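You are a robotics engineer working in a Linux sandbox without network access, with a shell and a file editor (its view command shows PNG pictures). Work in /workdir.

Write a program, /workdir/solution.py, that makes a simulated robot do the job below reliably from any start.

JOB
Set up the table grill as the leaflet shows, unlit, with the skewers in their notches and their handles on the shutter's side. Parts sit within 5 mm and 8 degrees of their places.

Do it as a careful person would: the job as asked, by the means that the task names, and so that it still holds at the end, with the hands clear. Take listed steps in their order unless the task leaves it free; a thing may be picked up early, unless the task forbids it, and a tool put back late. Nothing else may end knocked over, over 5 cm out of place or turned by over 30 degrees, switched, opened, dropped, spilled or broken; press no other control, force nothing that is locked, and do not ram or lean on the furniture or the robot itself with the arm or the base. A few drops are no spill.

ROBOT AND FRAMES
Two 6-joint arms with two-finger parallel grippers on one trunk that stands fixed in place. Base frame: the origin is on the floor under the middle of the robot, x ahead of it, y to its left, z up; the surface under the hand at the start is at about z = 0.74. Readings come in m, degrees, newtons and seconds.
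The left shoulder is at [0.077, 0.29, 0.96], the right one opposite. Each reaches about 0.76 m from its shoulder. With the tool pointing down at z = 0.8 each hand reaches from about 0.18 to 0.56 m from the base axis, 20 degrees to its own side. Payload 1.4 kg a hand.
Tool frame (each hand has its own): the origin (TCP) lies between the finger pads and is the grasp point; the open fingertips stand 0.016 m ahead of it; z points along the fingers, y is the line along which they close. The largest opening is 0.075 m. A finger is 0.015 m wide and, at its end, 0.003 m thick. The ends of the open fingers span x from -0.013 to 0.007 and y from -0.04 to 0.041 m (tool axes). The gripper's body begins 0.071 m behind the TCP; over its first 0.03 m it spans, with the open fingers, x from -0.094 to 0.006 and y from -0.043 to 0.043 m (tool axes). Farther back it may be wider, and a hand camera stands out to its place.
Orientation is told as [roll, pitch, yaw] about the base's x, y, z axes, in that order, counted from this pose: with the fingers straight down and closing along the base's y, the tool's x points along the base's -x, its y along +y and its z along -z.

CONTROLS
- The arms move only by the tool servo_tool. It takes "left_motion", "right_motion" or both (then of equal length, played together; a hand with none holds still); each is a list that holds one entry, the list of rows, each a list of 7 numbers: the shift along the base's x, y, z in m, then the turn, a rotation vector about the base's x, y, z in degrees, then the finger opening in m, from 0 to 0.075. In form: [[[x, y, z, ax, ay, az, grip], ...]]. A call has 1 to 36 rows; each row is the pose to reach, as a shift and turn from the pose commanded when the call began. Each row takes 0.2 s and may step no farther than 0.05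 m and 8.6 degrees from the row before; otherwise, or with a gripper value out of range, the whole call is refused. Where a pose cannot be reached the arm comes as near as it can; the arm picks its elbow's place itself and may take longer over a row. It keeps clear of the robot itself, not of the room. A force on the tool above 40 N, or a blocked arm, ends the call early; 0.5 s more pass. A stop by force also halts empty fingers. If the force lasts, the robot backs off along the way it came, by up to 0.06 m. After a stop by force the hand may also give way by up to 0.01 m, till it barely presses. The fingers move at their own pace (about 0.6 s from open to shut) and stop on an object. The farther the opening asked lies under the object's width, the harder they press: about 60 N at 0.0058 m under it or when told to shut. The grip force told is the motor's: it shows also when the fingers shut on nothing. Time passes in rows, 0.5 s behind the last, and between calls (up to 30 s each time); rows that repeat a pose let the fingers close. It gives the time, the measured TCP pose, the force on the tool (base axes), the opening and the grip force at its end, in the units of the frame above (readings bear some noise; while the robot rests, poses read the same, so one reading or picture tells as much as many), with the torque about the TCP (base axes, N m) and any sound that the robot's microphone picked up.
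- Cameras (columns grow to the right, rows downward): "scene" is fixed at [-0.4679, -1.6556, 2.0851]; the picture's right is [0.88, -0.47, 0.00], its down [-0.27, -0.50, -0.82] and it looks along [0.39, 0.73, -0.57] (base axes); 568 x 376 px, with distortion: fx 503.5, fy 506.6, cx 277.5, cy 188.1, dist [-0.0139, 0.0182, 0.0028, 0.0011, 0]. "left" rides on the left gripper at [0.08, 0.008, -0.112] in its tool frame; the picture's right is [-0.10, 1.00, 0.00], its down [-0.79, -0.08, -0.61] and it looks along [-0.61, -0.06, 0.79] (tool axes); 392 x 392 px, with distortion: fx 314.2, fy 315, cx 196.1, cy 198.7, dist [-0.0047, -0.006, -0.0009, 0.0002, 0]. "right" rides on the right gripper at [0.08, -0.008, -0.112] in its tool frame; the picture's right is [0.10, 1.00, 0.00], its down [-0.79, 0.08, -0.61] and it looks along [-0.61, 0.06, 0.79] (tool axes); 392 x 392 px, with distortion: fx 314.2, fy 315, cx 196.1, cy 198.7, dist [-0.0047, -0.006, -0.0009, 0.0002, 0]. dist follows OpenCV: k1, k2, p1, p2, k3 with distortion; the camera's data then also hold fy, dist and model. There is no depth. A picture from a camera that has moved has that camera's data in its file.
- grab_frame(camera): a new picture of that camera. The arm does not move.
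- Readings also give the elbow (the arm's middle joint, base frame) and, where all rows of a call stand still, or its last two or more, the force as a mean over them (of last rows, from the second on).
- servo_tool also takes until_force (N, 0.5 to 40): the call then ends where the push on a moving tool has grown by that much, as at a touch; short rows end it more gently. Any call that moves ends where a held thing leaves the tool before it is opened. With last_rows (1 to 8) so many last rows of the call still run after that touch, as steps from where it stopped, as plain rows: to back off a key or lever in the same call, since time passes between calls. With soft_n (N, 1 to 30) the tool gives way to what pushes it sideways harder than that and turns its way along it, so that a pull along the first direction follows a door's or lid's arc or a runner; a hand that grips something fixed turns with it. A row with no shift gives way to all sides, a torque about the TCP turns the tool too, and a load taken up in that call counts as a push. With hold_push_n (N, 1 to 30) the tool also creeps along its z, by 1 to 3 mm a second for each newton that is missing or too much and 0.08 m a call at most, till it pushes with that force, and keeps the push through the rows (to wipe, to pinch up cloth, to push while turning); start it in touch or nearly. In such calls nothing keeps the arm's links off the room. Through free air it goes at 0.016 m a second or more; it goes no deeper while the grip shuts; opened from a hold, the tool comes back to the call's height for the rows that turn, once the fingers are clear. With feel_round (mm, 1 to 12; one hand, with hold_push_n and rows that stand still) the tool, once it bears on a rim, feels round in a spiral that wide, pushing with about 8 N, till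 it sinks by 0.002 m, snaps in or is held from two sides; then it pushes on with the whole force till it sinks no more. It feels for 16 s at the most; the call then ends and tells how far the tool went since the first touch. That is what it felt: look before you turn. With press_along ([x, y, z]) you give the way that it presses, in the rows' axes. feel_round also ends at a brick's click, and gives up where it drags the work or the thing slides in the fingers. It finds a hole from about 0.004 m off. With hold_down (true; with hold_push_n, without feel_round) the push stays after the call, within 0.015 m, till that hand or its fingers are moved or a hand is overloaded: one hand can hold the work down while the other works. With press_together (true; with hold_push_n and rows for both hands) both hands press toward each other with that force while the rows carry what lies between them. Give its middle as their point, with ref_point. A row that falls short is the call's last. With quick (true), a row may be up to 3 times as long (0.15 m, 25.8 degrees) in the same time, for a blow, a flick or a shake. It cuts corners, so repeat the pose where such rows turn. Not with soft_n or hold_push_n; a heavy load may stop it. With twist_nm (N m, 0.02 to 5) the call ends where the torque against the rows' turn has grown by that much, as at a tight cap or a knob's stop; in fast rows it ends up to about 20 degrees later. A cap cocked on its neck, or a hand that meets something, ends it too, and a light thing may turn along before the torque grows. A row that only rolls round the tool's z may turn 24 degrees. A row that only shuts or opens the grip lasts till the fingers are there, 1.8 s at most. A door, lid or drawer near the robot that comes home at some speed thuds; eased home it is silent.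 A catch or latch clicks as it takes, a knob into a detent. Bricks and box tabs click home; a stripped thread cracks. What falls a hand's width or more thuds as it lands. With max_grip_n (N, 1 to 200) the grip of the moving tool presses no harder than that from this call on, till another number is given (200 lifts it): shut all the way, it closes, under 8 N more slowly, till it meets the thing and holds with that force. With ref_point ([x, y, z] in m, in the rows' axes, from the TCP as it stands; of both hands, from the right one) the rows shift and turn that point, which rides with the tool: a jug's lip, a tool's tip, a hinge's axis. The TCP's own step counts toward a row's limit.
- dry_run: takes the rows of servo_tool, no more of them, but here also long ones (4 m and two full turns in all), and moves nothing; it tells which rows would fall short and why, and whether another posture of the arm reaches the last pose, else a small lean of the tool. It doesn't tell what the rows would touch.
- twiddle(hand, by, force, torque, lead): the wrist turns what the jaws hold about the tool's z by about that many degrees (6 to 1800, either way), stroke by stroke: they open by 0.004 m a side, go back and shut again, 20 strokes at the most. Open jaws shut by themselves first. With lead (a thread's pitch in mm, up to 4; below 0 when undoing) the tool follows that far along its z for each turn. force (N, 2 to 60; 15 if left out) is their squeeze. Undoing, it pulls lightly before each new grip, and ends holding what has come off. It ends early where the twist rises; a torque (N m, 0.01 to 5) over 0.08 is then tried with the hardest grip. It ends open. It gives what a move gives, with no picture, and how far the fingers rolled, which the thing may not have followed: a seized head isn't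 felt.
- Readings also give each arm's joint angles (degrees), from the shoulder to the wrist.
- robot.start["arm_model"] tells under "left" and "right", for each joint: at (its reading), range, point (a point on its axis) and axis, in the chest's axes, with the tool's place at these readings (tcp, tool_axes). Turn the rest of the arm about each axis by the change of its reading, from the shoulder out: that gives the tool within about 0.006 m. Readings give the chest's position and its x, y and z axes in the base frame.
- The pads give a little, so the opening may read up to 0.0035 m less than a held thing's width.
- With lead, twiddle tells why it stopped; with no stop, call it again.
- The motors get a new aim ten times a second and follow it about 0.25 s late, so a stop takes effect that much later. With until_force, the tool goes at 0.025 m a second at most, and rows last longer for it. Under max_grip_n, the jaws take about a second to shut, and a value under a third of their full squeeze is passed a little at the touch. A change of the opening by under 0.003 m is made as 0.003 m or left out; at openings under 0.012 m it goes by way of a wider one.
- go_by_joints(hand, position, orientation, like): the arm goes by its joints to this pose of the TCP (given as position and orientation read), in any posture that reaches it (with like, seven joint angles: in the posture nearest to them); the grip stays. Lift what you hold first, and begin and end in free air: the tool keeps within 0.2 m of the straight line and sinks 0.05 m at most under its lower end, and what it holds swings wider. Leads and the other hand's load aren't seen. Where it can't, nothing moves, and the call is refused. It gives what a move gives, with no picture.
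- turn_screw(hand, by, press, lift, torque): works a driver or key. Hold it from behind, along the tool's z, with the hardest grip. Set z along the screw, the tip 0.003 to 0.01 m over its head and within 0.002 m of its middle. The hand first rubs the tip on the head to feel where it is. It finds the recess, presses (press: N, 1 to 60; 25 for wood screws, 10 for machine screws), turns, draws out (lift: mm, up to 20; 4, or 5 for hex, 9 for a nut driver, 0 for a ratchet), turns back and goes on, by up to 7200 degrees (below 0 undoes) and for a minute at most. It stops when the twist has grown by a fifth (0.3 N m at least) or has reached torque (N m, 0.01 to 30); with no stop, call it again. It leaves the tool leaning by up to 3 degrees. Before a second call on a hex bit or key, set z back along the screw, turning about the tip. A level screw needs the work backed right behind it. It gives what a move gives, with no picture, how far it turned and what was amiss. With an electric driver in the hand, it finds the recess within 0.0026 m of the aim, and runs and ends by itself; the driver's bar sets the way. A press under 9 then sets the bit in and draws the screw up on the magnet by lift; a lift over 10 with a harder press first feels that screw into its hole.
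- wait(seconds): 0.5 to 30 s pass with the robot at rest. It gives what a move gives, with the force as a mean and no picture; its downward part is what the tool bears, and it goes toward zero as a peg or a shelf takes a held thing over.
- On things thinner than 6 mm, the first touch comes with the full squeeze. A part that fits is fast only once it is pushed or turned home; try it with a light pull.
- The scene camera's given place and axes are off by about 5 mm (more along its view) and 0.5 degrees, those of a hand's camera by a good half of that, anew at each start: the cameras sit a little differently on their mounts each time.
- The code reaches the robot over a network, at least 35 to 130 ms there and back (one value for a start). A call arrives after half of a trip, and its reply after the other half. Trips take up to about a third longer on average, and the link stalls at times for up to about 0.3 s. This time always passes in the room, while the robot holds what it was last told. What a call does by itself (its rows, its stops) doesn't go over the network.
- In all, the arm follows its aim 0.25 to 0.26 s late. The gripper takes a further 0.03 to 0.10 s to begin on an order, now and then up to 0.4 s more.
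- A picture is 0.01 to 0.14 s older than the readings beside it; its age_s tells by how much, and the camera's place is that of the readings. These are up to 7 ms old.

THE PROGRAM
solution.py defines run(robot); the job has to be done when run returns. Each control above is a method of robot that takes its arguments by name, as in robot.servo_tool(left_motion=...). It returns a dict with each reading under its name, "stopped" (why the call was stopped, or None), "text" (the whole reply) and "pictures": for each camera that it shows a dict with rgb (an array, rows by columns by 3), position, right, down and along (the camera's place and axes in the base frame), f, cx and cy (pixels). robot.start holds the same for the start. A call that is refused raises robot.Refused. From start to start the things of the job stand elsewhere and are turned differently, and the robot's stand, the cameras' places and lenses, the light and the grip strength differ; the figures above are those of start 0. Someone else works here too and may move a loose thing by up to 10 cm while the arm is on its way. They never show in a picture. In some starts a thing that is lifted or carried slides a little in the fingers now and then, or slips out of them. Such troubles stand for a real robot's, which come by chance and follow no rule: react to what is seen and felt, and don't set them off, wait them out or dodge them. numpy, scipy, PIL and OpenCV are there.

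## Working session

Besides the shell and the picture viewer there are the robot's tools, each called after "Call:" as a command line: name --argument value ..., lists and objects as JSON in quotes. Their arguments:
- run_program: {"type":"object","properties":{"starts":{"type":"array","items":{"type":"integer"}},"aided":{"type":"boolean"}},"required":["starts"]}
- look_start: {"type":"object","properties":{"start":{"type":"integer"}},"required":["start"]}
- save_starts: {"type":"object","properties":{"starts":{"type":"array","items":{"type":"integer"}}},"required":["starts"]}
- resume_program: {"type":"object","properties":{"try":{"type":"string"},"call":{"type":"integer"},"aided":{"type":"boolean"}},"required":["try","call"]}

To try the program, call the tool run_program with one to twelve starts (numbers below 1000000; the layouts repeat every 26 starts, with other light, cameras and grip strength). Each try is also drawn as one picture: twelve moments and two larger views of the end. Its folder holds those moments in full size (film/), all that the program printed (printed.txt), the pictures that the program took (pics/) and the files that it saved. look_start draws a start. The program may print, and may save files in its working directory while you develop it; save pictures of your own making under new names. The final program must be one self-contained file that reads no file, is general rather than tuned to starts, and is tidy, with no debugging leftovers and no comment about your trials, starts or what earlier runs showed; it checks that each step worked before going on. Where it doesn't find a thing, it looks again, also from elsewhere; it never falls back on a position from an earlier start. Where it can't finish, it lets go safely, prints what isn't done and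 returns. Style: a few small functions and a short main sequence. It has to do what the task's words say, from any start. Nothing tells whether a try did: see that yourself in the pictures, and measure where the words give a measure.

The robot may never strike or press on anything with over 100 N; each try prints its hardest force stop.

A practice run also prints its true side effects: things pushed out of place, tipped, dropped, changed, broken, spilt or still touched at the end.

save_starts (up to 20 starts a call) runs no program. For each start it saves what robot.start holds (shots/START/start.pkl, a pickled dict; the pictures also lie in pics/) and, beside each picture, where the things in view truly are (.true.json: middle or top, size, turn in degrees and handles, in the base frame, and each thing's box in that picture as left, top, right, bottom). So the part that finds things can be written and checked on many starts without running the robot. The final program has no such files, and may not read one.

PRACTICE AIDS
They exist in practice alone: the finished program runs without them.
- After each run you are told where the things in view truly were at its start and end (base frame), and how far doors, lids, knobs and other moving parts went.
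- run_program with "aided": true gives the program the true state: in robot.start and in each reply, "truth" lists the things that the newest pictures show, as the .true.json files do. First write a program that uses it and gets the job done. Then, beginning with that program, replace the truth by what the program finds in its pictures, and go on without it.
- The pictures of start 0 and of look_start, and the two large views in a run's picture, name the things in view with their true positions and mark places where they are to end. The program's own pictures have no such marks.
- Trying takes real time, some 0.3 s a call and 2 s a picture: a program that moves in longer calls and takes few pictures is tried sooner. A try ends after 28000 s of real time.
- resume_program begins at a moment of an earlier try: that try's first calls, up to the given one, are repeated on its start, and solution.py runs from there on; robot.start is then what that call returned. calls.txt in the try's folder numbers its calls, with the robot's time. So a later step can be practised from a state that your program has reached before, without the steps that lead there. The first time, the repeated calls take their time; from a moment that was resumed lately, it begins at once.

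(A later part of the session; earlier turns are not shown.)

View /workdir/view/a.png

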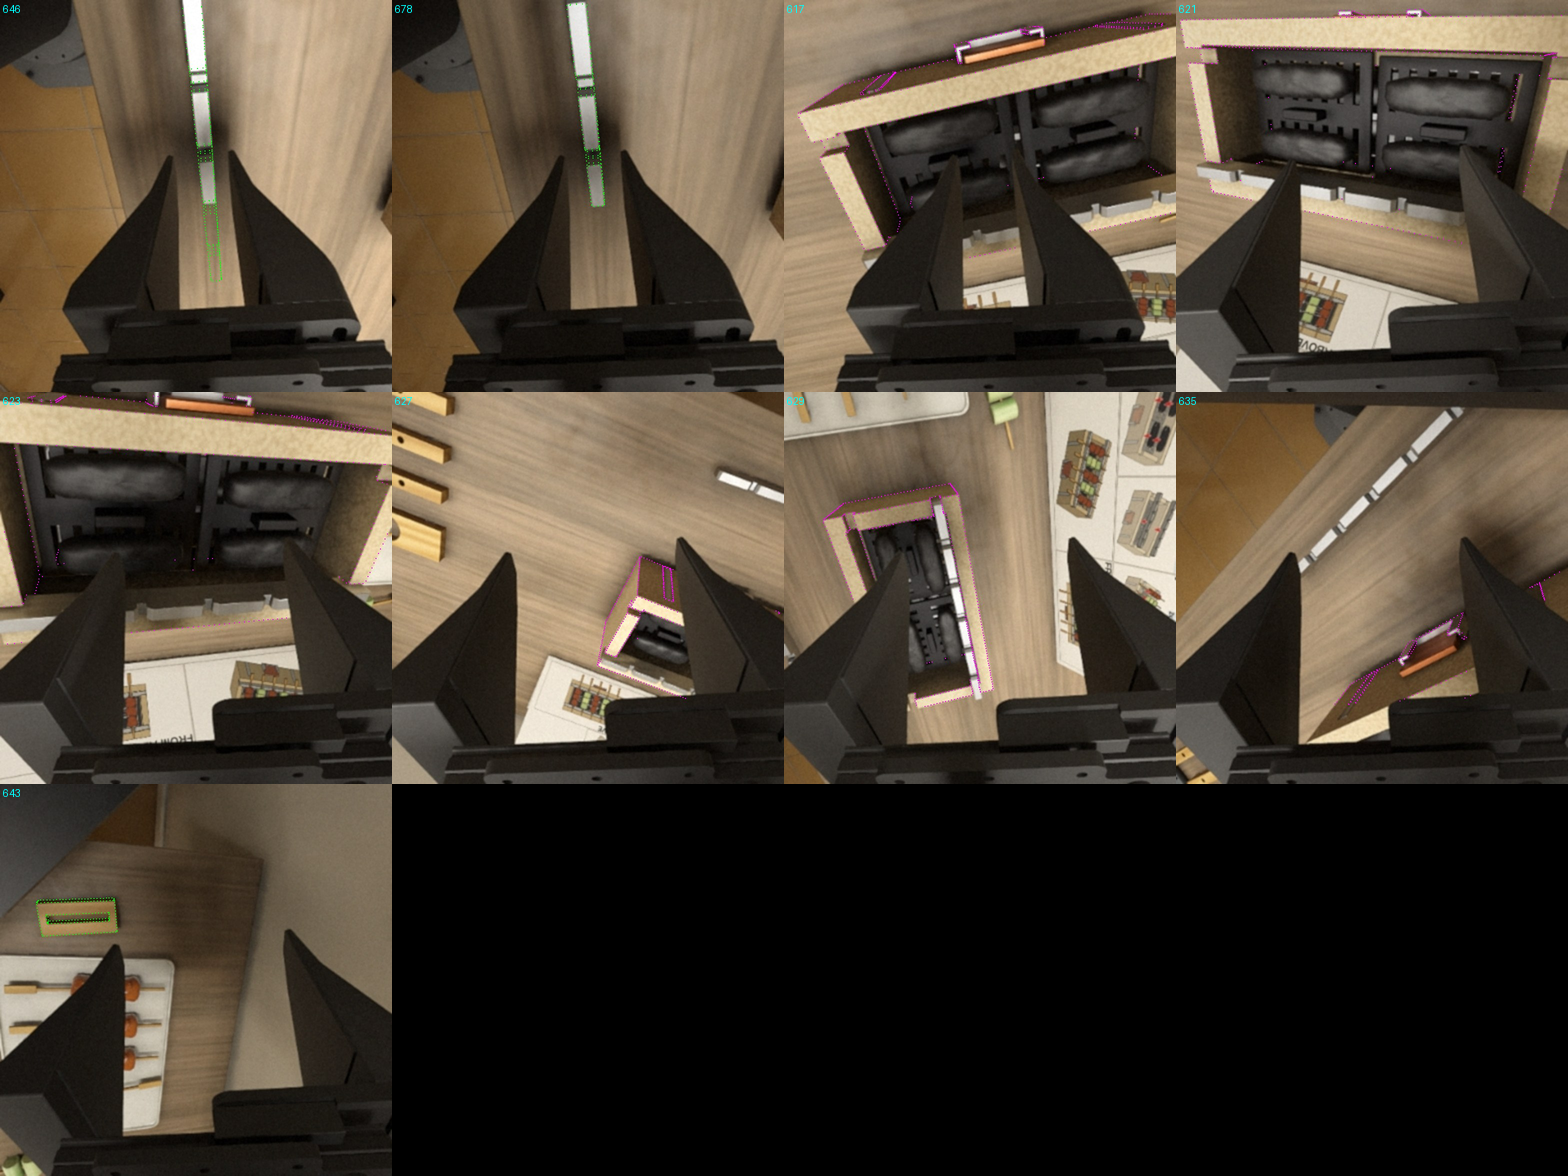

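```bash
cd /workdir; ls; wc -l src/*.py; cat src/a_geo.py
```

```text
build.py
c1.py
c2.py
c3.py
cam.py
cases
ch.py
ch2.py
ch3.py
ch4.py
ch5.py
ch6.py
ch7.py
ci.py
ci2.py
ci3.py
ci4.py
ci5.py
ci6.py
ci7.py
core.py
cs.py
cs2.py
cs3.py
cs4.py
cs5.py
d1.py
drawlay.py
ds.py
e1.py
e2.py
e3.py
ed.py
en.py
f1.py
f2.py
far.py
far2.py
far3.py
far4.py
far5.py
far6.py
g1.py
g2.pkl
g2.py
g3.pkl
g3.py
g4.pkl
g4.py
hl.py
hs.py
ins.py
j1.py
j2.py
kin.py
l1.py
l2.py
l3.py
lay.py
layouts.pkl
lg.py
lib0.py
mkins.py
mklay.py
mv.py
ov.py
p1.py
p2.pkl
p2.py
pc.py
pg.py
ph1.py
ph2.py
ph3.py
pics
plot.py
replay.py
rk1.py
rk2.py
rk3.py
rk4.py
ro1.py
rp.py
rpl.py
runs
sheet.py
shots
sk1.py
sk2.py
sk3.py
sk4.py
sk5.py
sl1.py
sl2.py
sl3.py
solution.py
src
st1.py
st2.py
st3.py
st4.py
st5.py
start0
sv1.py
sv2.py
sv3.py
sv4.py
t1.py
t10.py
t11.py
t12.py
t13.py
t14.py
t15.py
t16.py
t16s.py
t2.py
t3.py
t4.py
t5.py
t6.py
t7.py
t8.py
t9.py
truth.py
u1.py
u2.py
u3.py
u4.py
u5.py
view
x_dbg.py
x_fric.py
x_main.py
x_shv.py
x_survey.py
x_tow.py
   305 src/a_geo.py
   210 src/b_see.py
   218 src/c_arm.py
    91 src/d_plan.py
   102 src/e_find.py
   193 src/f_bench.py
   148 src/g_grip.py
   337 src/h_hand.py
   226 src/i_slide.py
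   110 src/j_main.py
  1940 total
"""Sets up the table grill as its leaflet shows.

The hand cameras find every part by fitting its shape to their pictures. The same fits calibrate the arms, so that
grips and placings, which are planned clear of everything around, land within about a millimetre.
Lengths are in metres and angles in radians, except in the tables of measures (millimetres and degrees).
"""
import itertools
from collections import Counter, namedtuple
from contextlib import suppress
from copy import copy
from functools import cached_property, lru_cache
from types import SimpleNamespace

import cv2
import numpy as np
from numpy.linalg import inv, norm
from scipy.linalg import block_diag
from scipy.ndimage import maximum_filter
from scipy.sparse.csgraph import dijkstra
from scipy.spatial.transform import Rotation
from scipy.special import expit

MM, DEG = 1e-3, np.pi / 180
TABLE = 0.74
OPEN = 0.075
X, Y, Z = 0, 1, 2
RNG = np.random.default_rng(0)


class Trouble(Exception):
    """A step did not work out."""


SETBACKS = Trouble, ValueError  # the latter: a fit or a plan with nothing to go by


# ---------------------------------------------------------------- poses (4 x 4, any number of them at once)

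def shift(x=0.0, y=0.0, z=0.0):
    place = np.stack(np.broadcast_arrays(x, y, z), -1)
    pose = np.tile(np.eye(4), place.shape[:-1] + (1, 1))
    pose[..., :3, 3] = place
    return pose


def turn(axis, angle):
    pose = np.tile(np.eye(4), np.shape(angle) + (1, 1))
    i, j = (axis + 1) % 3, (axis + 2) % 3
    pose[..., i, i] = pose[..., j, j] = np.cos(angle)
    pose[..., j, i], pose[..., i, j] = np.sin(angle), -np.sin(angle)
    return pose


def twist(move):
    """The pose made of a shift and a rotation vector."""
    pose = shift(move[..., 0], move[..., 1], move[..., 2])
    pose[..., :3, :3] = Rotation.from_rotvec(move[..., 3:].reshape(-1, 3)).as_matrix().reshape(pose[..., :3, :3].shape)
    return pose


def untwist(pose):
    turns = Rotation.from_matrix(pose[..., :3, :3].reshape(-1, 3, 3)).as_rotvec()
    return np.concatenate([pose[..., :3, 3], turns.reshape(pose[..., :3, 3].shape)], -1)


def apply(pose, points):
    return points @ np.swapaxes(pose[..., :3, :3], -1, -2) + pose[..., None, :3, 3]


def unit(vectors):
    return vectors / (norm(vectors, axis=-1, keepdims=True) + 1e-12)


def six(millimetres, degrees):
    """Three lengths and three angles; one number stands for all three."""
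    return np.r_[np.broadcast_to(millimetres, 3) * MM, np.broadcast_to(degrees, 3) * DEG]


def combinations(*choices):
    """One flat array for each list of choices, together holding every combination."""
    return [grid.ravel() for grid in np.meshgrid(*choices, indexing='ij')]


def between(start, end, step=0.01, angle=3 * DEG):
    """The poses of a straight move, without its start."""
    move = untwist(inv(start) @ end)
    count = int(max(norm(move[:3]) / step, norm(move[3:]) / angle)) + 1
    return start @ twist(np.arange(1, count + 1)[:, None] / count * move)


# ---------------------------------------------------------------- shapes

def box_distance(points, boxes):
    """Signed distance of points (..., 3) from each of the boxes (n, 3, 2)."""
    x, y, z = (np.maximum(boxes[:, i, 0] - points[..., i, None], points[..., i, None] - boxes[:, i, 1]) for i in range(3))
    return np.sqrt(x.clip(0) ** 2 + y.clip(0) ** 2 + z.clip(0) ** 2) + np.minimum(np.maximum(np.maximum(x, y), z), 0)


def box_edges(boxes, step):
    """Points on the outer and inner edges of a union of boxes, the edges' directions, and the ways out of the solid."""
    edges = [np.zeros((3, 0, 3))]
    for box, axis, a, b in itertools.product(boxes, range(3), (0, 1), (0, 1)):
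        way, u, v = np.roll(np.eye(3), -axis, 0)
        count = int(np.ptp(box[axis]) / step + 0.5)
        along = box[axis, 0] + np.ptp(box[axis]) * (np.arange(count) + 0.5) / max(count, 1)
        line = along[:, None] * way + u * box[:, a] + v * box[:, b]
        sides = np.array([u + v, u - v, v - u, -u - v])
        filled = (box_distance(line[:, None] + 0.2 * MM * sides, boxes) < 0).any(-1)
        edges.append(np.stack([line, 0 * line + way, filled @ -sides])[:, filled.sum(1) % 2 == 1])
    return np.concatenate(edges, 1)


def mirrored(boxes, axis):
    """The boxes (x from, x to, y from, y to, z from, z to) and their mirror images."""
    images = np.array(boxes, float).reshape(-1, 3, 2)
    images[:, axis] = -images[:, axis, ::-1]
    return list(boxes) + images.reshape(-1, 6).tolist()


def lump(middle, half, profile, squareness, axis=X):
    """The corners of a rounded body: rings round an axis, scaled as the profile says."""
    angle = np.arange(16) * np.pi / 8
    ring = np.stack([np.cos(angle), np.sin(angle)], 1)
    ring /= norm(ring, squareness, axis=1, keepdims=True)
    points = [(side * along, *(scale * point)) for along, scale in profile for side in (-1, 1) for point in ring]
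    return np.roll(points, axis, 1) * half + middle


class Shape:
    """A union of boxes and rounded lumps, given in millimetres."""

    def __init__(self, boxes=(), lumps=(), step=3):
        self.boxes = np.reshape(boxes, (-1, 3, 2)) * MM
        self.lumps = [np.array(points) * MM for points in lumps]
        self.step = step * MM
        around = np.reshape([np.stack([p.min(0), p.max(0)], 1) for p in self.lumps], (-1, 3, 2))
        self.solids = np.concatenate([self.boxes, around])
        self.cores = np.concatenate([self.boxes, around + np.ptp(around, axis=2)[..., None] * [0.12, -0.12]])
        self.bounds = np.stack([self.solids[..., 0].min(0), self.solids[..., 1].max(0)], 1)
        self.middle, self.size = self.bounds.mean(1), np.ptp(self.bounds, axis=1)
        self.foot = np.array(list(itertools.product(*self.bounds[:2], [0])))

    @cached_property
    def edges(self):
        return box_edges(self.boxes, self.step)

    @cached_property
    def skin(self):
        """Points that stand for the shape in checks for clearance."""
        return np.vstack([box_edges(self.boxes, 5 * MM)[0][::2], *(points[::2] for points in self.lumps)])

    def rolled(self, angle):
        """The shape's pose when it is turned about the line through its middle."""
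        return shift(z=self.middle[Z]) @ turn(X, angle) @ shift(z=-self.middle[Z])

    def lowest(self, pose):
        return apply(pose, self.skin)[..., Z].min(-1)

    def outline(self, eye):
        """Points on the edges and the lumps' contours as seen from eye, their directions, and how far they may swell."""
        parts = [self.edges * np.reshape((1, 1, 0.35 * MM), (3, 1, 1))]
        for corners in self.lumps:
            middle = corners.mean(0)
            rays = (corners - eye) @ np.linalg.svd([middle - eye])[2].T
            flat = (rays[:, 1:] / np.abs(rays[:, :1]) * norm(middle - eye)).astype(np.float32)
            ring = cv2.convexHull(flat, returnPoints=False)[:, 0]
            ring = np.r_[ring, ring[0]]
            length = np.r_[0, np.cumsum(norm(np.diff(flat[ring], axis=0), axis=1))]
            along = np.arange(self.step / 2, length[-1], self.step)
            points = np.stack([np.interp(along, length, c) for c in corners[ring].T], 1)
            ways = unit(np.diff(corners[ring], axis=0)[np.searchsorted(length, along) - 1])
            outs = unit(np.cross(ways, points - eye))
            parts.append([points, ways, outs * np.sign(np.sum(outs * (points - middle))) * 0.8 * MM])
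        return np.concatenate(parts, 1)


def hidden(points, eye, boxes):
    """Whether a box lies between the eye and each point."""
    way = (eye - points)[..., None, :] + 1e-9
    a, b = (boxes[..., 0] + 1e-4 - points[..., None, :]) / way, (boxes[..., 1] - 1e-4 - points[..., None, :]) / way
    enter, leave = np.minimum(a, b).max(-1), np.maximum(a, b).min(-1)
    return ((leave > np.maximum(enter, 0.01)) & (enter < 1)).any(-1)


def skewer_shape(pieces):
    return Shape([(-70, 66, -1.6, 1.6, 8.9, 12.1), (-100, -70, -4.5, 4.5, 8.5, 12.5)], pieces, 2.5)


# Each shape stands on z = 0 with its length along x. The grill's shutter side is -y; a skewer's handle is at -x.
SHAPES = {
    'grill': Shape(
        [(-130, 130, -50, 50, 6, 20.5), (-31.9, 31.9, -76.9, -66, 12, 16.6)]
        + mirrored([(-130, 130, 50, 66, 6, 100), (-114, 114, 40, 50, 20.5, 46)], Y)
        + mirrored([(114, 130, -50, 50, 20.5, 86.6), (114, 130, -37.8, 37.8, 86.6, 100), (102, 114, -40, 40, 20.5, 46),
                    (114, 130, 48.2, 50, 86.6, 100), (114, 130, -50, -48.2, 86.6, 100), (84, 96, -66.8, -66, 8, 84),
                    (29.3, 31.9, -76.9, -66, 16.6, 45), (21.1, 29.3, -76.9, -74.4, 16.6, 45)], X), step=4),
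    'shutter': Shape([(-28, 28, -3, 3, 0, 45)], step=2),
    'holder': Shape([(-36, 36, -16, 16, 0, 4)] + mirrored([(-36, 36, 4.2, 16, 4, 16)], Y)
                    + mirrored([(29.5, 36, -4.2, 4.2, 4, 16)], X)),
    'pan': Shape([(-100, 100, -38, 38, 0, 2.5), (-18, 18, -2.7, 2.7, 2.5, 24)]
                 + mirrored([(-100, 100, 36, 38, 2.5, 10)], Y) + mirrored([(98, 100, -36, 36, 2.5, 10)], X)),
    'grate': Shape([(-55, 55, -9.2, 9.2, 0, 5.3), (-15.5, 15.5, -3.6, 3.6, 5.3, 24)]
                   + mirrored([(-55, 55, 40, 48.5, 0, 5.3)], Y)
                   + mirrored([(45.2, 55, -40, 40, 0, 5.3)]
                              + [(x - 4.15, x + 4.15, -40, 40, 0, 5.3) for x in (7.05, 21.15, 35.25)], X)),
    'charcoal': Shape(lumps=[lump((0, 0, 11.5), (42.5, 12.5, 11.5), [(1, .5), (.92, .72), (.7, .94), (.3, 1)], 3)]),
    'rail': Shape([(-130, 130, -4.5, 4.5, 0, 17.5)]
                  + mirrored([(x + 2.6, end - 2.6, -4.5, 4.5, 17.5, 20.5) for x, end in ((0, 44), (44, 88), (88, 132.6))]
                             + [(x + 6, end - 6, -4.5, 4.5, 20.5, 24) for x, end in ((0, 44), (44, 88), (88, 133))], X)),
    'chicken': skewer_shape([lump((x, 0, z), half, [(1, .55), (.75, .88), (.3, 1)], 2.8) for x, z, *half in (
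        (-22.5, 9.8, 13.3, 14.4, 11.9), (0.3, 10.8, 12.5, 14.5, 11.9), (25.8, 9.6, 11.2, 13.3, 11.4))]),
    'leek': skewer_shape([lump((x, 0, 10.5), (10.7, 14.4, 10.7), [(1, .93), (.94, 1)], 2, Y) for x in (-23, 0.7, 24.4)]),
    'platter': Shape([(-95, 95, -130, 130, 0, 4)] + mirrored([(-87, 87, 126, 130, 4, 8)], Y)
                     + mirrored([(91, 95, -122, 122, 4, 8)], X), step=6),
    'leaflet': Shape([(-215, 215, 0, 60, -30, 335)], step=6),
    # Where the hands never go, seen from the grill: its work place ends there.
    'beyond': Shape([(-1400, -480, -900, 900, -100, 900), (410, 900, -280, 400, 0, 35), (450, 900, 150, 400, 0, 350)]),
    # Where things may be that have not been found yet, seen from the grill and from the robot.
    'unsurveyed': Shape([(-900, 900, -300, 400, 0, 60), (-330, 270, 170, 400, 0, 120), (-330, 270, 230, 400, 0, 300)]),
    'unknown': Shape([(150, 900, -900, 900, 700, 850), (520, 900, -900, 900, 700, 1050)]),
    'hand': Shape([(-95, 115, -60, 60, -280, 20)]),
    'trunk': Shape([(-100, 175, -430, 430, 783, 873)]),
    'shoulders': Shape([(-110, -30, -40, 40, 866, 1700)] + mirrored([(10, 115, 250, 350, 866, 1000)], Y)),
}


def clearance(points, radii, obstacles):
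    """How far each set of balls (m, n, 3) stays from the table and the obstacles (shape, pose); exact up to 3 cm."""
    radii = np.broadcast_to(radii, points.shape[:-1])
    gap = np.minimum((points[..., Z] - TABLE - radii).min(1), 0.03)
    middles = points.mean(1)
    sizes = (norm(points[:1] - middles[:1, None], axis=2) + radii[:1]).max(initial=0)
    for shape, pose in obstacles:
        back = inv(pose)
        sets = np.flatnonzero(box_distance(apply(back, middles), shape.bounds[None])[:, 0] - sizes < gap.clip(0))
        local = apply(back, points[sets])
        out = np.abs(local - shape.middle) - shape.size / 2
        out = np.maximum(np.maximum(out[..., X], out[..., Y]), out[..., Z]) - radii[sets]
        rows, balls = np.nonzero(out < gap[sets, None].clip(0))
        np.minimum.at(gap, sets[rows], box_distance(local[rows, balls], shape.solids).min(-1) - radii[rows, balls])
    return gap


def elbow_room(shape, poses, obstacles):
    """How far a shape at each of the poses stays from the obstacles, leaving the table aside."""
    up = shift(z=0.03)
    return clearance(apply(up @ poses, shape.skin), 0.0, [(other, up @ pose) for other, pose in obstacles])


# ---------------------------------------------------------------- the arm and its gripper

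DOWN = turn(Y, np.pi)  # the tool pointing straight down, its camera on the robot's side
LINKS = [((0, 0, 0), Z), ((0.02, 0, 0), Y), ((0, 0, 0.264), Y), ((-0.06, 0, 0.245), Y), ((0, 0, 0.0739), X),
         ((0, 0, 0), Z)]
FLANGE = shift(0.0441, 0, 0.1663)
LIMITS = np.array([(-135, -70, 37, -86, -75, -116), (135, 116, 165, 86, 75, 116)]) * DEG
TIP = 16 * MM
SIGHT_LINE = unit(np.array([-0.08, 0, 0.123]))  # from the camera to the pads, in the tool's frame
# Cross-sections of a finger: z, x from, x to, and y from, y to as counted from the pad.
FINGER = np.array([(16, -5, 6, 0, 2.5), (-11, -29, 6, 0.5, 7.5), (-32, -49, 6, 1, 16), (-45, -70, 6, 1.3, 21),
                   (-53, -94, 6, 1.5, 24), (-70, -94, 6, 1.5, 24)]) * MM


def chain(joints):
    """The frames of the six joints and of the tool, seen from the arm's foot."""
    frames = [np.eye(4)]
    for i, (offset, axis) in enumerate(LINKS):
        frames.append(frames[-1] @ shift(*offset) @ turn(axis, joints[..., i]))
    return frames[1:] + [frames[-1] @ FLANGE]


def solve_joints(tool, least_bend=0.0):
    """The joint angles for tool poses seen from the arm's foot; the elbow keeps the least bend if the arm is too short."""
    upper, fore, bend, link = 0.264, np.hypot(0.06, 0.245), np.arctan2(0.06, 0.245), 0.0739
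    wrist = (tool @ inv(FLANGE))[..., :3, 3]
    heading = np.arctan2(wrist[..., Y], wrist[..., X])
    hand = turn(Z, -heading) @ tool
    pitch = np.arctan2(hand[..., X, Z], hand[..., Z, Z]) % (2 * np.pi)
    out = np.hypot(wrist[..., X], wrist[..., Y]) - 0.02 - link * np.sin(pitch)
    up = wrist[..., Z] - link * np.cos(pitch)
    cosine = np.clip((out ** 2 + up ** 2 - upper ** 2 - fore ** 2) / (2 * upper * fore), -1, np.cos(least_bend))
    elbow = np.arccos(cosine)
    shoulder = np.arctan2(out, up) - np.arctan2(fore * np.sin(elbow), upper + fore * cosine)
    return np.stack([heading, shoulder, elbow + bend, pitch - shoulder - elbow - bend,
                     -np.arcsin(hand[..., Y, Z].clip(-1, 1)), np.arctan2(hand[..., Y, X], hand[..., Y, Y])], -1)


def finger_pieces(width):
    """The corners of the convex pieces of both fingers, those at the tips first."""
    return [np.array([(x, side * (width / 2 + y), z) for z, *spans in FINGER[i:i + 2]
                      for x in spans[:2] for y in spans[2:]]) for i in range(len(FINGER) - 1) for side in (-1, 1)]


@lru_cache(maxsize=None)
def hand_balls():
    """Points that cover the shut gripper and its camera in the tool's frame, how they move as it opens, and radii."""
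    balls = []
    for z, side in itertools.product(np.r_[16:-30:-4, -34:-72:-9] * MM, (-1, 1)):
        x0, x1, y0, y1 = (np.interp(-z, -FINGER[:, 0], column) for column in FINGER[:, 1:].T)
        balls += [(x, side * y1, z, side / 2, 0) for x in np.linspace(x0, x1, int((x1 - x0) / 0.018) + 2)]
        balls += [(x, side * y0, z, side / 2, 0) for x in (x0, x1)]
    balls += [(x, y, -0.079, 0, 0.009) for x in np.linspace(-0.086, -0.002, 7) for y in (-0.036, 0, 0.036)]
    balls += [(-0.044, 0, -0.11, 0, 0.035), (-0.044, 0, -0.166, 0, 0.05), (0.087, 0, -0.122, 0, 0.021)]
    balls = np.array(balls + [(x, 0, -0.118, 0, 0.008) for x in (0, 0.02, 0.04, 0.06)])
    return balls[:, :3], balls[:, 3:4] * (0, 1, 0), balls[:, 4]
```

```bash
cd /workdir; cat src/c_arm.py src/d_plan.py
```

```text
# ---------------------------------------------------------------- what is known, and how well

class Belief:
    """One Kalman filter over all small unknowns: the errors of the arms and cameras and of the things' places."""

    def __init__(self):
        self.values, self.spread = np.zeros(0), np.zeros((0, 0))

    def add(self, doubt):
        slots = slice(len(self.values), len(self.values) + len(doubt))
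        self.values, self.spread = np.r_[self.values, 0 * doubt], block_diag(self.spread, np.diag(doubt ** 2))
        return slots

    def fade(self, slots, doubt, keep=0.0):
        """Forgets some unknowns, wholly or in part."""
        self.values[slots] *= keep
        self.spread[slots] *= keep
        self.spread[:, slots] *= keep
        self.spread[slots, slots] += (1 - keep ** 2) * np.diag(doubt ** 2)

    def widen(self, slots, doubt):
        """Allows that some unknowns have changed."""
        self.spread[slots, slots] += np.diag(doubt ** 2)

    def expect(self, predict, noise):
        """A predicted pose, how its twist depends on the unknowns, and its covariance."""
        pose = predict(self.values)
        slopes = untwist(inv(pose) @ predict(self.values + 1e-6 * np.eye(len(self.values)))).T / 1e-6
        return pose, slopes, slopes @ self.spread @ slopes.T + np.diag(noise ** 2)

    def learn(self, predict, noise, seen, left):
        """Takes in that a picture moved the predicted pose to seen and cut its covariance down to left."""
        before = self.values
        _, slopes, spread = self.expect(predict, noise)
        gain = self.spread @ slopes.T @ inv(spread)
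        for _ in range(3):
            surprise = untwist(inv(predict(self.values)) @ seen) + slopes @ (self.values - before)
            self.values = before + gain @ surprise
        self.spread = self.spread - gain @ (spread - left) @ gain.T
        self.spread = (self.spread + self.spread.T) / 2


BELIEF = Belief()


class Frame:
    """A pose known roughly: a base pose, on a carrier if there is one, times a small unknown twist."""

    def __init__(self, base, doubt, carrier=None):
        self.slots, self.base, self.carrier = BELIEF.add(doubt), base, carrier

    def put(self, base, doubt, carrier=None):
        self.base, self.carrier = base, carrier
        BELIEF.fade(self.slots, doubt)

    def loosen(self, doubt):
        """Keeps the pose but allows that it has changed."""
        self.put(self.base @ twist(BELIEF.values[self.slots]), doubt, self.carrier)

    def pose_for(self, values):
        own = self.base @ twist(values[..., self.slots])
        return own if self.carrier is None else self.carrier.pose_for(values) @ own

    @property
    def pose(self):
        return self.pose_for(BELIEF.values)


class Thing(Frame):
    def __init__(self, kind, base, doubt, carrier=None):
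        super().__init__(base, doubt, carrier)
        self.kind, self.shape, self.origin = kind, SHAPES[kind], base
        self.corrections, self.inspected = 0, False

    @property
    def middle(self):
        return apply(self.pose, self.shape.middle[None])[0]


# ---------------------------------------------------------------- driving an arm

OFFSETS = np.array([1, 1.5, 1.5, 3, 3, 3]) * DEG  # how far the joints may be from their readings
DRIFT = six(0.8, 0.2)  # the part of the tool's error that changes from place to place
LEAST_BEND = 20 * DEG  # a straighter elbow makes the force reading run wild


class Arm:
    """One arm with its camera. Joint angles are those read; poses are the true ones as far as known."""

    def __init__(self, robot, side):
        self.robot, self.side, self.sign = robot, side, 1 if side == 'left' else -1
        self.foot = Frame(shift(0.06, 0.3 * self.sign, 0.96), six(5, 0.7))
        self.offsets, self.sag, self.drift = map(BELIEF.add, (OFFSETS, np.ones(3) * DEG, DRIFT))
        self.joints, self.aim, self.grip, self.held = np.zeros(6), None, OPEN, None
        self.note(robot.start)
        self.lens = robot.start['pictures'][side]
        self.camera = Frame(inv(self.reading) @ camera_pose(self.lens), six(3, 0.4), self)

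    def note(self, reply):
        self.reading = shift(*reply[self.side + '_position']) @ DOWN
        tilt = Rotation.from_euler('xyz', reply[self.side + '_orientation'], degrees=True)
        self.reading[:3, :3] = tilt.as_matrix() @ self.reading[:3, :3]
        joints = solve_joints(inv(self.foot.base) @ self.reading)
        BELIEF.fade(self.drift, DRIFT, 0.97 * np.exp(-norm(joints - self.joints) / 1.5))
        self.joints, self.width = joints, reply[self.side + '_gripper_width']
        self.force = np.array(reply[self.side + '_force'])

    def joint_errors(self, values, joints):
        lever = np.sin(np.cumsum(joints[..., 1:4], -1)) * (0.5, 0.5, 0.3)
        lever = np.cumsum(lever[..., ::-1], -1)[..., ::-1] - (0.7, 0.4, 0)
        return values[..., self.offsets] + (values[..., self.sag] * lever) @ np.eye(6)[1:4]

    def pose_for(self, values, joints=None):
        joints = self.joints if joints is None else joints
        tool = chain(joints + self.joint_errors(values, joints))[-1]
        return self.foot.pose_for(values) @ tool @ twist(values[..., self.drift])

    @property
    def pose(self):
        return self.pose_for(BELIEF.values)

    def joints_for(self, tools):
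        tools = inv(self.foot.pose) @ tools @ inv(twist(BELIEF.values[self.drift]))
        true = solve_joints(tools, LEAST_BEND + BELIEF.values[self.offsets][2])
        return true - self.joint_errors(BELIEF.values, true - self.joint_errors(BELIEF.values, true))

    def slack(self, tools):
        """How far the joints stay within their limits at these poses; below zero the arm cannot get there."""
        joints = self.joints_for(tools)
        return np.minimum(joints - LIMITS[0], LIMITS[1] - joints).min(-1)

    def play(self, path, pace=1.0, touch=False):
        """Follows a path of joint angles; pace 1 is the fastest.

        Counting from the reading makes up for the arm's lag. After a touch it counts from the aim, lest force builds up.
        """
        path, self.aim = np.vstack([self.joints if self.aim is None else self.aim, path]), None
        path = np.vstack([path[:1], *(np.linspace(a, b, int(norm(b - a) / 0.02) + 2)[1:] for a, b in zip(path, path[1:]))])
        poses = self.foot.base @ chain(path)[-1]
        steps = untwist(inv(poses[:-1]) @ poses[1:])
        effort = np.c_[norm(steps[:, :3], axis=1) / 0.04, norm(steps[:, 3:], axis=1) / (7 * DEG), abs(np.diff(path, axis=0)) / (9 * DEG)]
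        effort = np.r_[0, np.cumsum(effort.max(1))] / pace
        marks = np.linspace(0, effort[-1], int(effort[-1]) + 2)
        marks = np.r_[marks, marks[-1], marks[-1]]  # the last rows let the arm come to rest
        rows = self.foot.base @ chain(np.stack([np.interp(marks, effort, angles) for angles in path.T], 1))[-1]
        for first in range(0, len(rows) - 1, 36):
            self.send(rows[first], rows[first + 1:first + 37])
        self.aim = path[-1] if touch else None

    def send(self, start, poses, **options):
        turns = Rotation.from_matrix(poses[:, :3, :3] @ start[:3, :3].T).as_rotvec(degrees=True)
        rows = np.c_[poses[:, :3, 3] - start[:3, 3], turns, np.full(len(poses), self.grip)]
        try:
            reply = self.robot.servo_tool(**{self.side + '_motion': [rows.tolist()]}, **options)
        except self.robot.Refused as refusal:
            raise Trouble(refusal)
        self.note(reply)
        if reply['stopped']:
            raise Trouble(reply['stopped'])

    def move(self, *tools, pace=0.4, touch=False):
        """Straight moves from pose to pose; it tells by how far the tool fell short of the last."""
        self.play(self.joints_for(np.vstack([between(*leg) for leg in zip((self.pose, *tools), tools)])), pace, touch)
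        return norm((self.pose - tools[-1])[:3, 3])

    def set_grip(self, width, **options):
        self.grip = float(np.clip(width, 0, OPEN))
        self.send(np.eye(4), np.eye(4)[None], **options)

    def look(self):
        picture = self.robot.grab_frame(camera=self.side)['pictures'][self.side]
        self.joints = solve_joints(inv(self.foot.base) @ camera_pose(picture) @ inv(self.camera.base))
        return Shot(self, picture, unobstructed(picture, inv(self.pose) @ self.camera.pose, self.width))

    def find_fingertips(self, picture):
        """Tells where the camera truly sits from where it sees the fingers."""
        tips = Thing('hand', np.eye(4), six(0.1, 0.05), self)
        tips.shape = Shape(lumps=[piece / MM for piece in finger_pieces(self.width)[:2]], step=1)
        Shot(self, picture, np.ones(picture['rgb'].shape[:2], bool)).locate(tips)


class Shot(View):
    """A view together with the arm's posture when it was taken."""

    def __init__(self, arm, picture, free):
        super().__init__(picture, free)
        self.arm, self.joints = arm, arm.joints

    def eye_for(self, values):
        camera = self.arm.camera
        return self.arm.pose_for(values, self.joints) @ camera.base @ twist(values[..., camera.slots])

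    @property
    def eye(self):
        return self.eye_for(BELIEF.values)

    def sight(self, thing, others=(), pose=None):
        """What the others leave in view of a thing's outline, at its own pose or at another."""
        back = inv(self.eye)
        blockers = [(other.shape, back @ other.pose) for other in others if other is not thing]
        return Sight(self, thing.shape, back @ (thing.pose if pose is None else pose), blockers)

    def locate(self, thing, others=(), least=0.5, leeways=(), start=None):
        """The share of a thing's outline that can be laid on edges; if that is enough, the belief learns from it."""
        def predict(values):
            return inv(self.eye_for(values)) @ thing.pose_for(values)
        noise, sights = six(0.3, 0.1), [self.sight(thing, others)]
        pose, _, spread = BELIEF.expect(predict, noise)
        if start is None:
            move, left, share, leeway = fit_with_leeway(sights, spread, leeways if len(sights[0].points) > 20 else ())
        else:
            (move, left, share), leeway = fine_fit(sights, spread, untwist(inv(thing.pose) @ start)), np.zeros(6)
        if share >= least:
            BELIEF.widen(thing.slots, leeway)
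            BELIEF.learn(predict, noise, pose @ twist(move), left)
        return share


# ---------------------------------------------------------------- finding a way

def hand_room(tools, widths, obstacles):
    """The clearance of the gripper at these poses and openings."""
    points, spreading, radii = hand_balls()
    return clearance(apply(tools, points + spreading * np.reshape(widths, (-1, 1, 1))), radii, obstacles)


def arm_room(arm, joints, obstacles):
    """The clearance of the gripper and of what it holds at these joint angles."""
    tools = arm.pose_for(BELIEF.values, joints)
    room = hand_room(tools, max(arm.width, arm.grip), obstacles)
    if arm.held:
        load = tools @ inv(arm.pose) @ arm.held.pose
        room = np.minimum(room, clearance(apply(load, arm.held.shape.skin), 0.0, obstacles))
    return room


def route(arm, goal, obstacles):
    """Joint angles that lead to the goal, well clear of everything but near both ends."""
    ends = np.array([arm.joints, goal])
    tools, end_room = arm.pose_for(BELIEF.values, ends), arm_room(arm, ends, obstacles)
    exits = arm.joints_for(np.vstack([shift(z=up) @ tools @ shift(z=-back) for up in (0, 0.03, 0.07, 0.12)
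                                      for back in (0, 0.03, 0.07)][1:]))
    for caution in (1, 0.7, 0.5, 0.3):
        def free(joints):
            away = norm(arm.pose_for(BELIEF.values, joints)[:, None, :3, 3] - tools[:, :3, 3], axis=-1)
            need = np.minimum((end_room - 0.3 * end_room.clip(0) - MM + 0.25 * caution * away).min(1), 0.025 * caution)
            return arm_room(arm, joints, obstacles) >= need
        nodes = ends[0] + RNG.uniform(-0.4, 1.4, (500, 1)).clip(0, 1) * (ends[1] - ends[0])
        nodes += RNG.uniform(0.03, 0.5, (500, 1)) * (RNG.normal(size=(500, 6)) * (0.6, 0.8, 1, 1, 1, 1) - np.eye(6)[1])
        nodes = np.vstack([exits, nodes]).clip(*LIMITS)
        way = shortest_way(np.vstack([ends, nodes[free(nodes)]]), free)
        if way is not None:
            return way
    raise Trouble('no free way for the %s arm' % arm.side)


def shortest_way(nodes, free):
    """The shortest chain of free straight moves from the first node to the second, if there is one."""
    costs = norm((nodes[:, None] - nodes) * (1, 1, 0.8, 0.5, 0.5, 0.3), axis=-1) + 0.1
    checked = set()
    for _ in range(300):
        before, way = dijkstra(costs, indices=1, return_predecessors=True)[1], [0]
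        while before[way[-1]] >= 0:
            way.append(before[way[-1]])
        if way[-1] != 1:
            return None
        for a, b in set(zip(way, way[1:])) - checked:
            if not free(np.linspace(nodes[a], nodes[b], int(costs[a, b] / 0.025) + 2)[1:-1]).all():
                costs[a, b] = costs[b, a] = 0
                break
            checked.add((a, b))
        else:
            return nodes[way[1:]]


def viewpoints(targets, near, far):
    """Many chance poses of the tool from which its camera looks at one of the targets, past the fingers."""
    targets = targets[RNG.integers(len(targets), size=4000)]
    yaw, tilt, lean = RNG.uniform((-110, -20, -25), (110, 40, 25), (len(targets), 3)).T * DEG
    spot = (0.08, 0, -0.112) + RNG.uniform(near, far, (len(targets), 1)) * (-np.sin(21 * DEG), 0, np.cos(21 * DEG))
    return shift(*targets.T) @ turn(Z, yaw) @ turn(Y, -tilt) @ turn(X, lean) @ DOWN @ shift(*-spot.T)


def in_sight(arm, tools, points, screens):
    """How large each point's surroundings would show from each pose of the tool; nought if behind a screen."""
    mount = inv(arm.pose) @ arm.camera.pose
    eyes, free = tools @ mount, unobstructed(arm.lens, mount, max(arm.width, arm.grip))
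    local = apply(inv(eyes), points)
    seen = lookup(free, project(arm.lens, local)) & (local[..., Z] > 0)
    load = [(arm.held.shape.cores, tools @ inv(arm.pose) @ arm.held.pose)] if arm.held else []
    for boxes, pose in screens + load:
        back, (rows, columns) = np.broadcast_to(inv(pose), tools.shape), np.nonzero(seen)
        seen[rows, columns] = ~hidden(apply(back, points)[rows, columns], (back @ eyes)[rows, :3, 3], boxes)
    return seen * 0.3 * (eyes[:, None, Z, 3] - points[:, Z]) / np.sum(local ** 2, -1)


def precision(arm, tools, thing, screens):
    """How well a shot from each pose of the tool would pin down a thing's pose, from nought to one."""
    points, ways, _ = thing.shape.outline((inv(thing.pose) @ shift(*thing.middle + (0, 0, 1)))[:3, 3])
    some = RNG.permutation(len(points))[:150]
    points, ways = apply(thing.pose, points[some]), ways[some] @ thing.pose[:3, :3].T
    sizes = in_sight(arm, tools, points, screens + [(thing.shape.cores, thing.pose)]).clip(0, 1.4)
    rays = points - (tools @ inv(arm.pose) @ arm.camera.pose)[:, None, :3, 3]
    normals = np.cross(rays, ways) * (sizes / norm(rays, axis=-1))[..., None]
    slopes = np.concatenate([normals, np.cross(points - thing.middle, normals) / 0.05], -1)
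    spread = inv(0.4 * np.swapaxes(slopes, 1, 2) @ slopes + 0.04 * np.eye(6))
    return (1 + np.trace(spread, axis1=1, axis2=2)) ** -0.5 * sizes.any(1)
```

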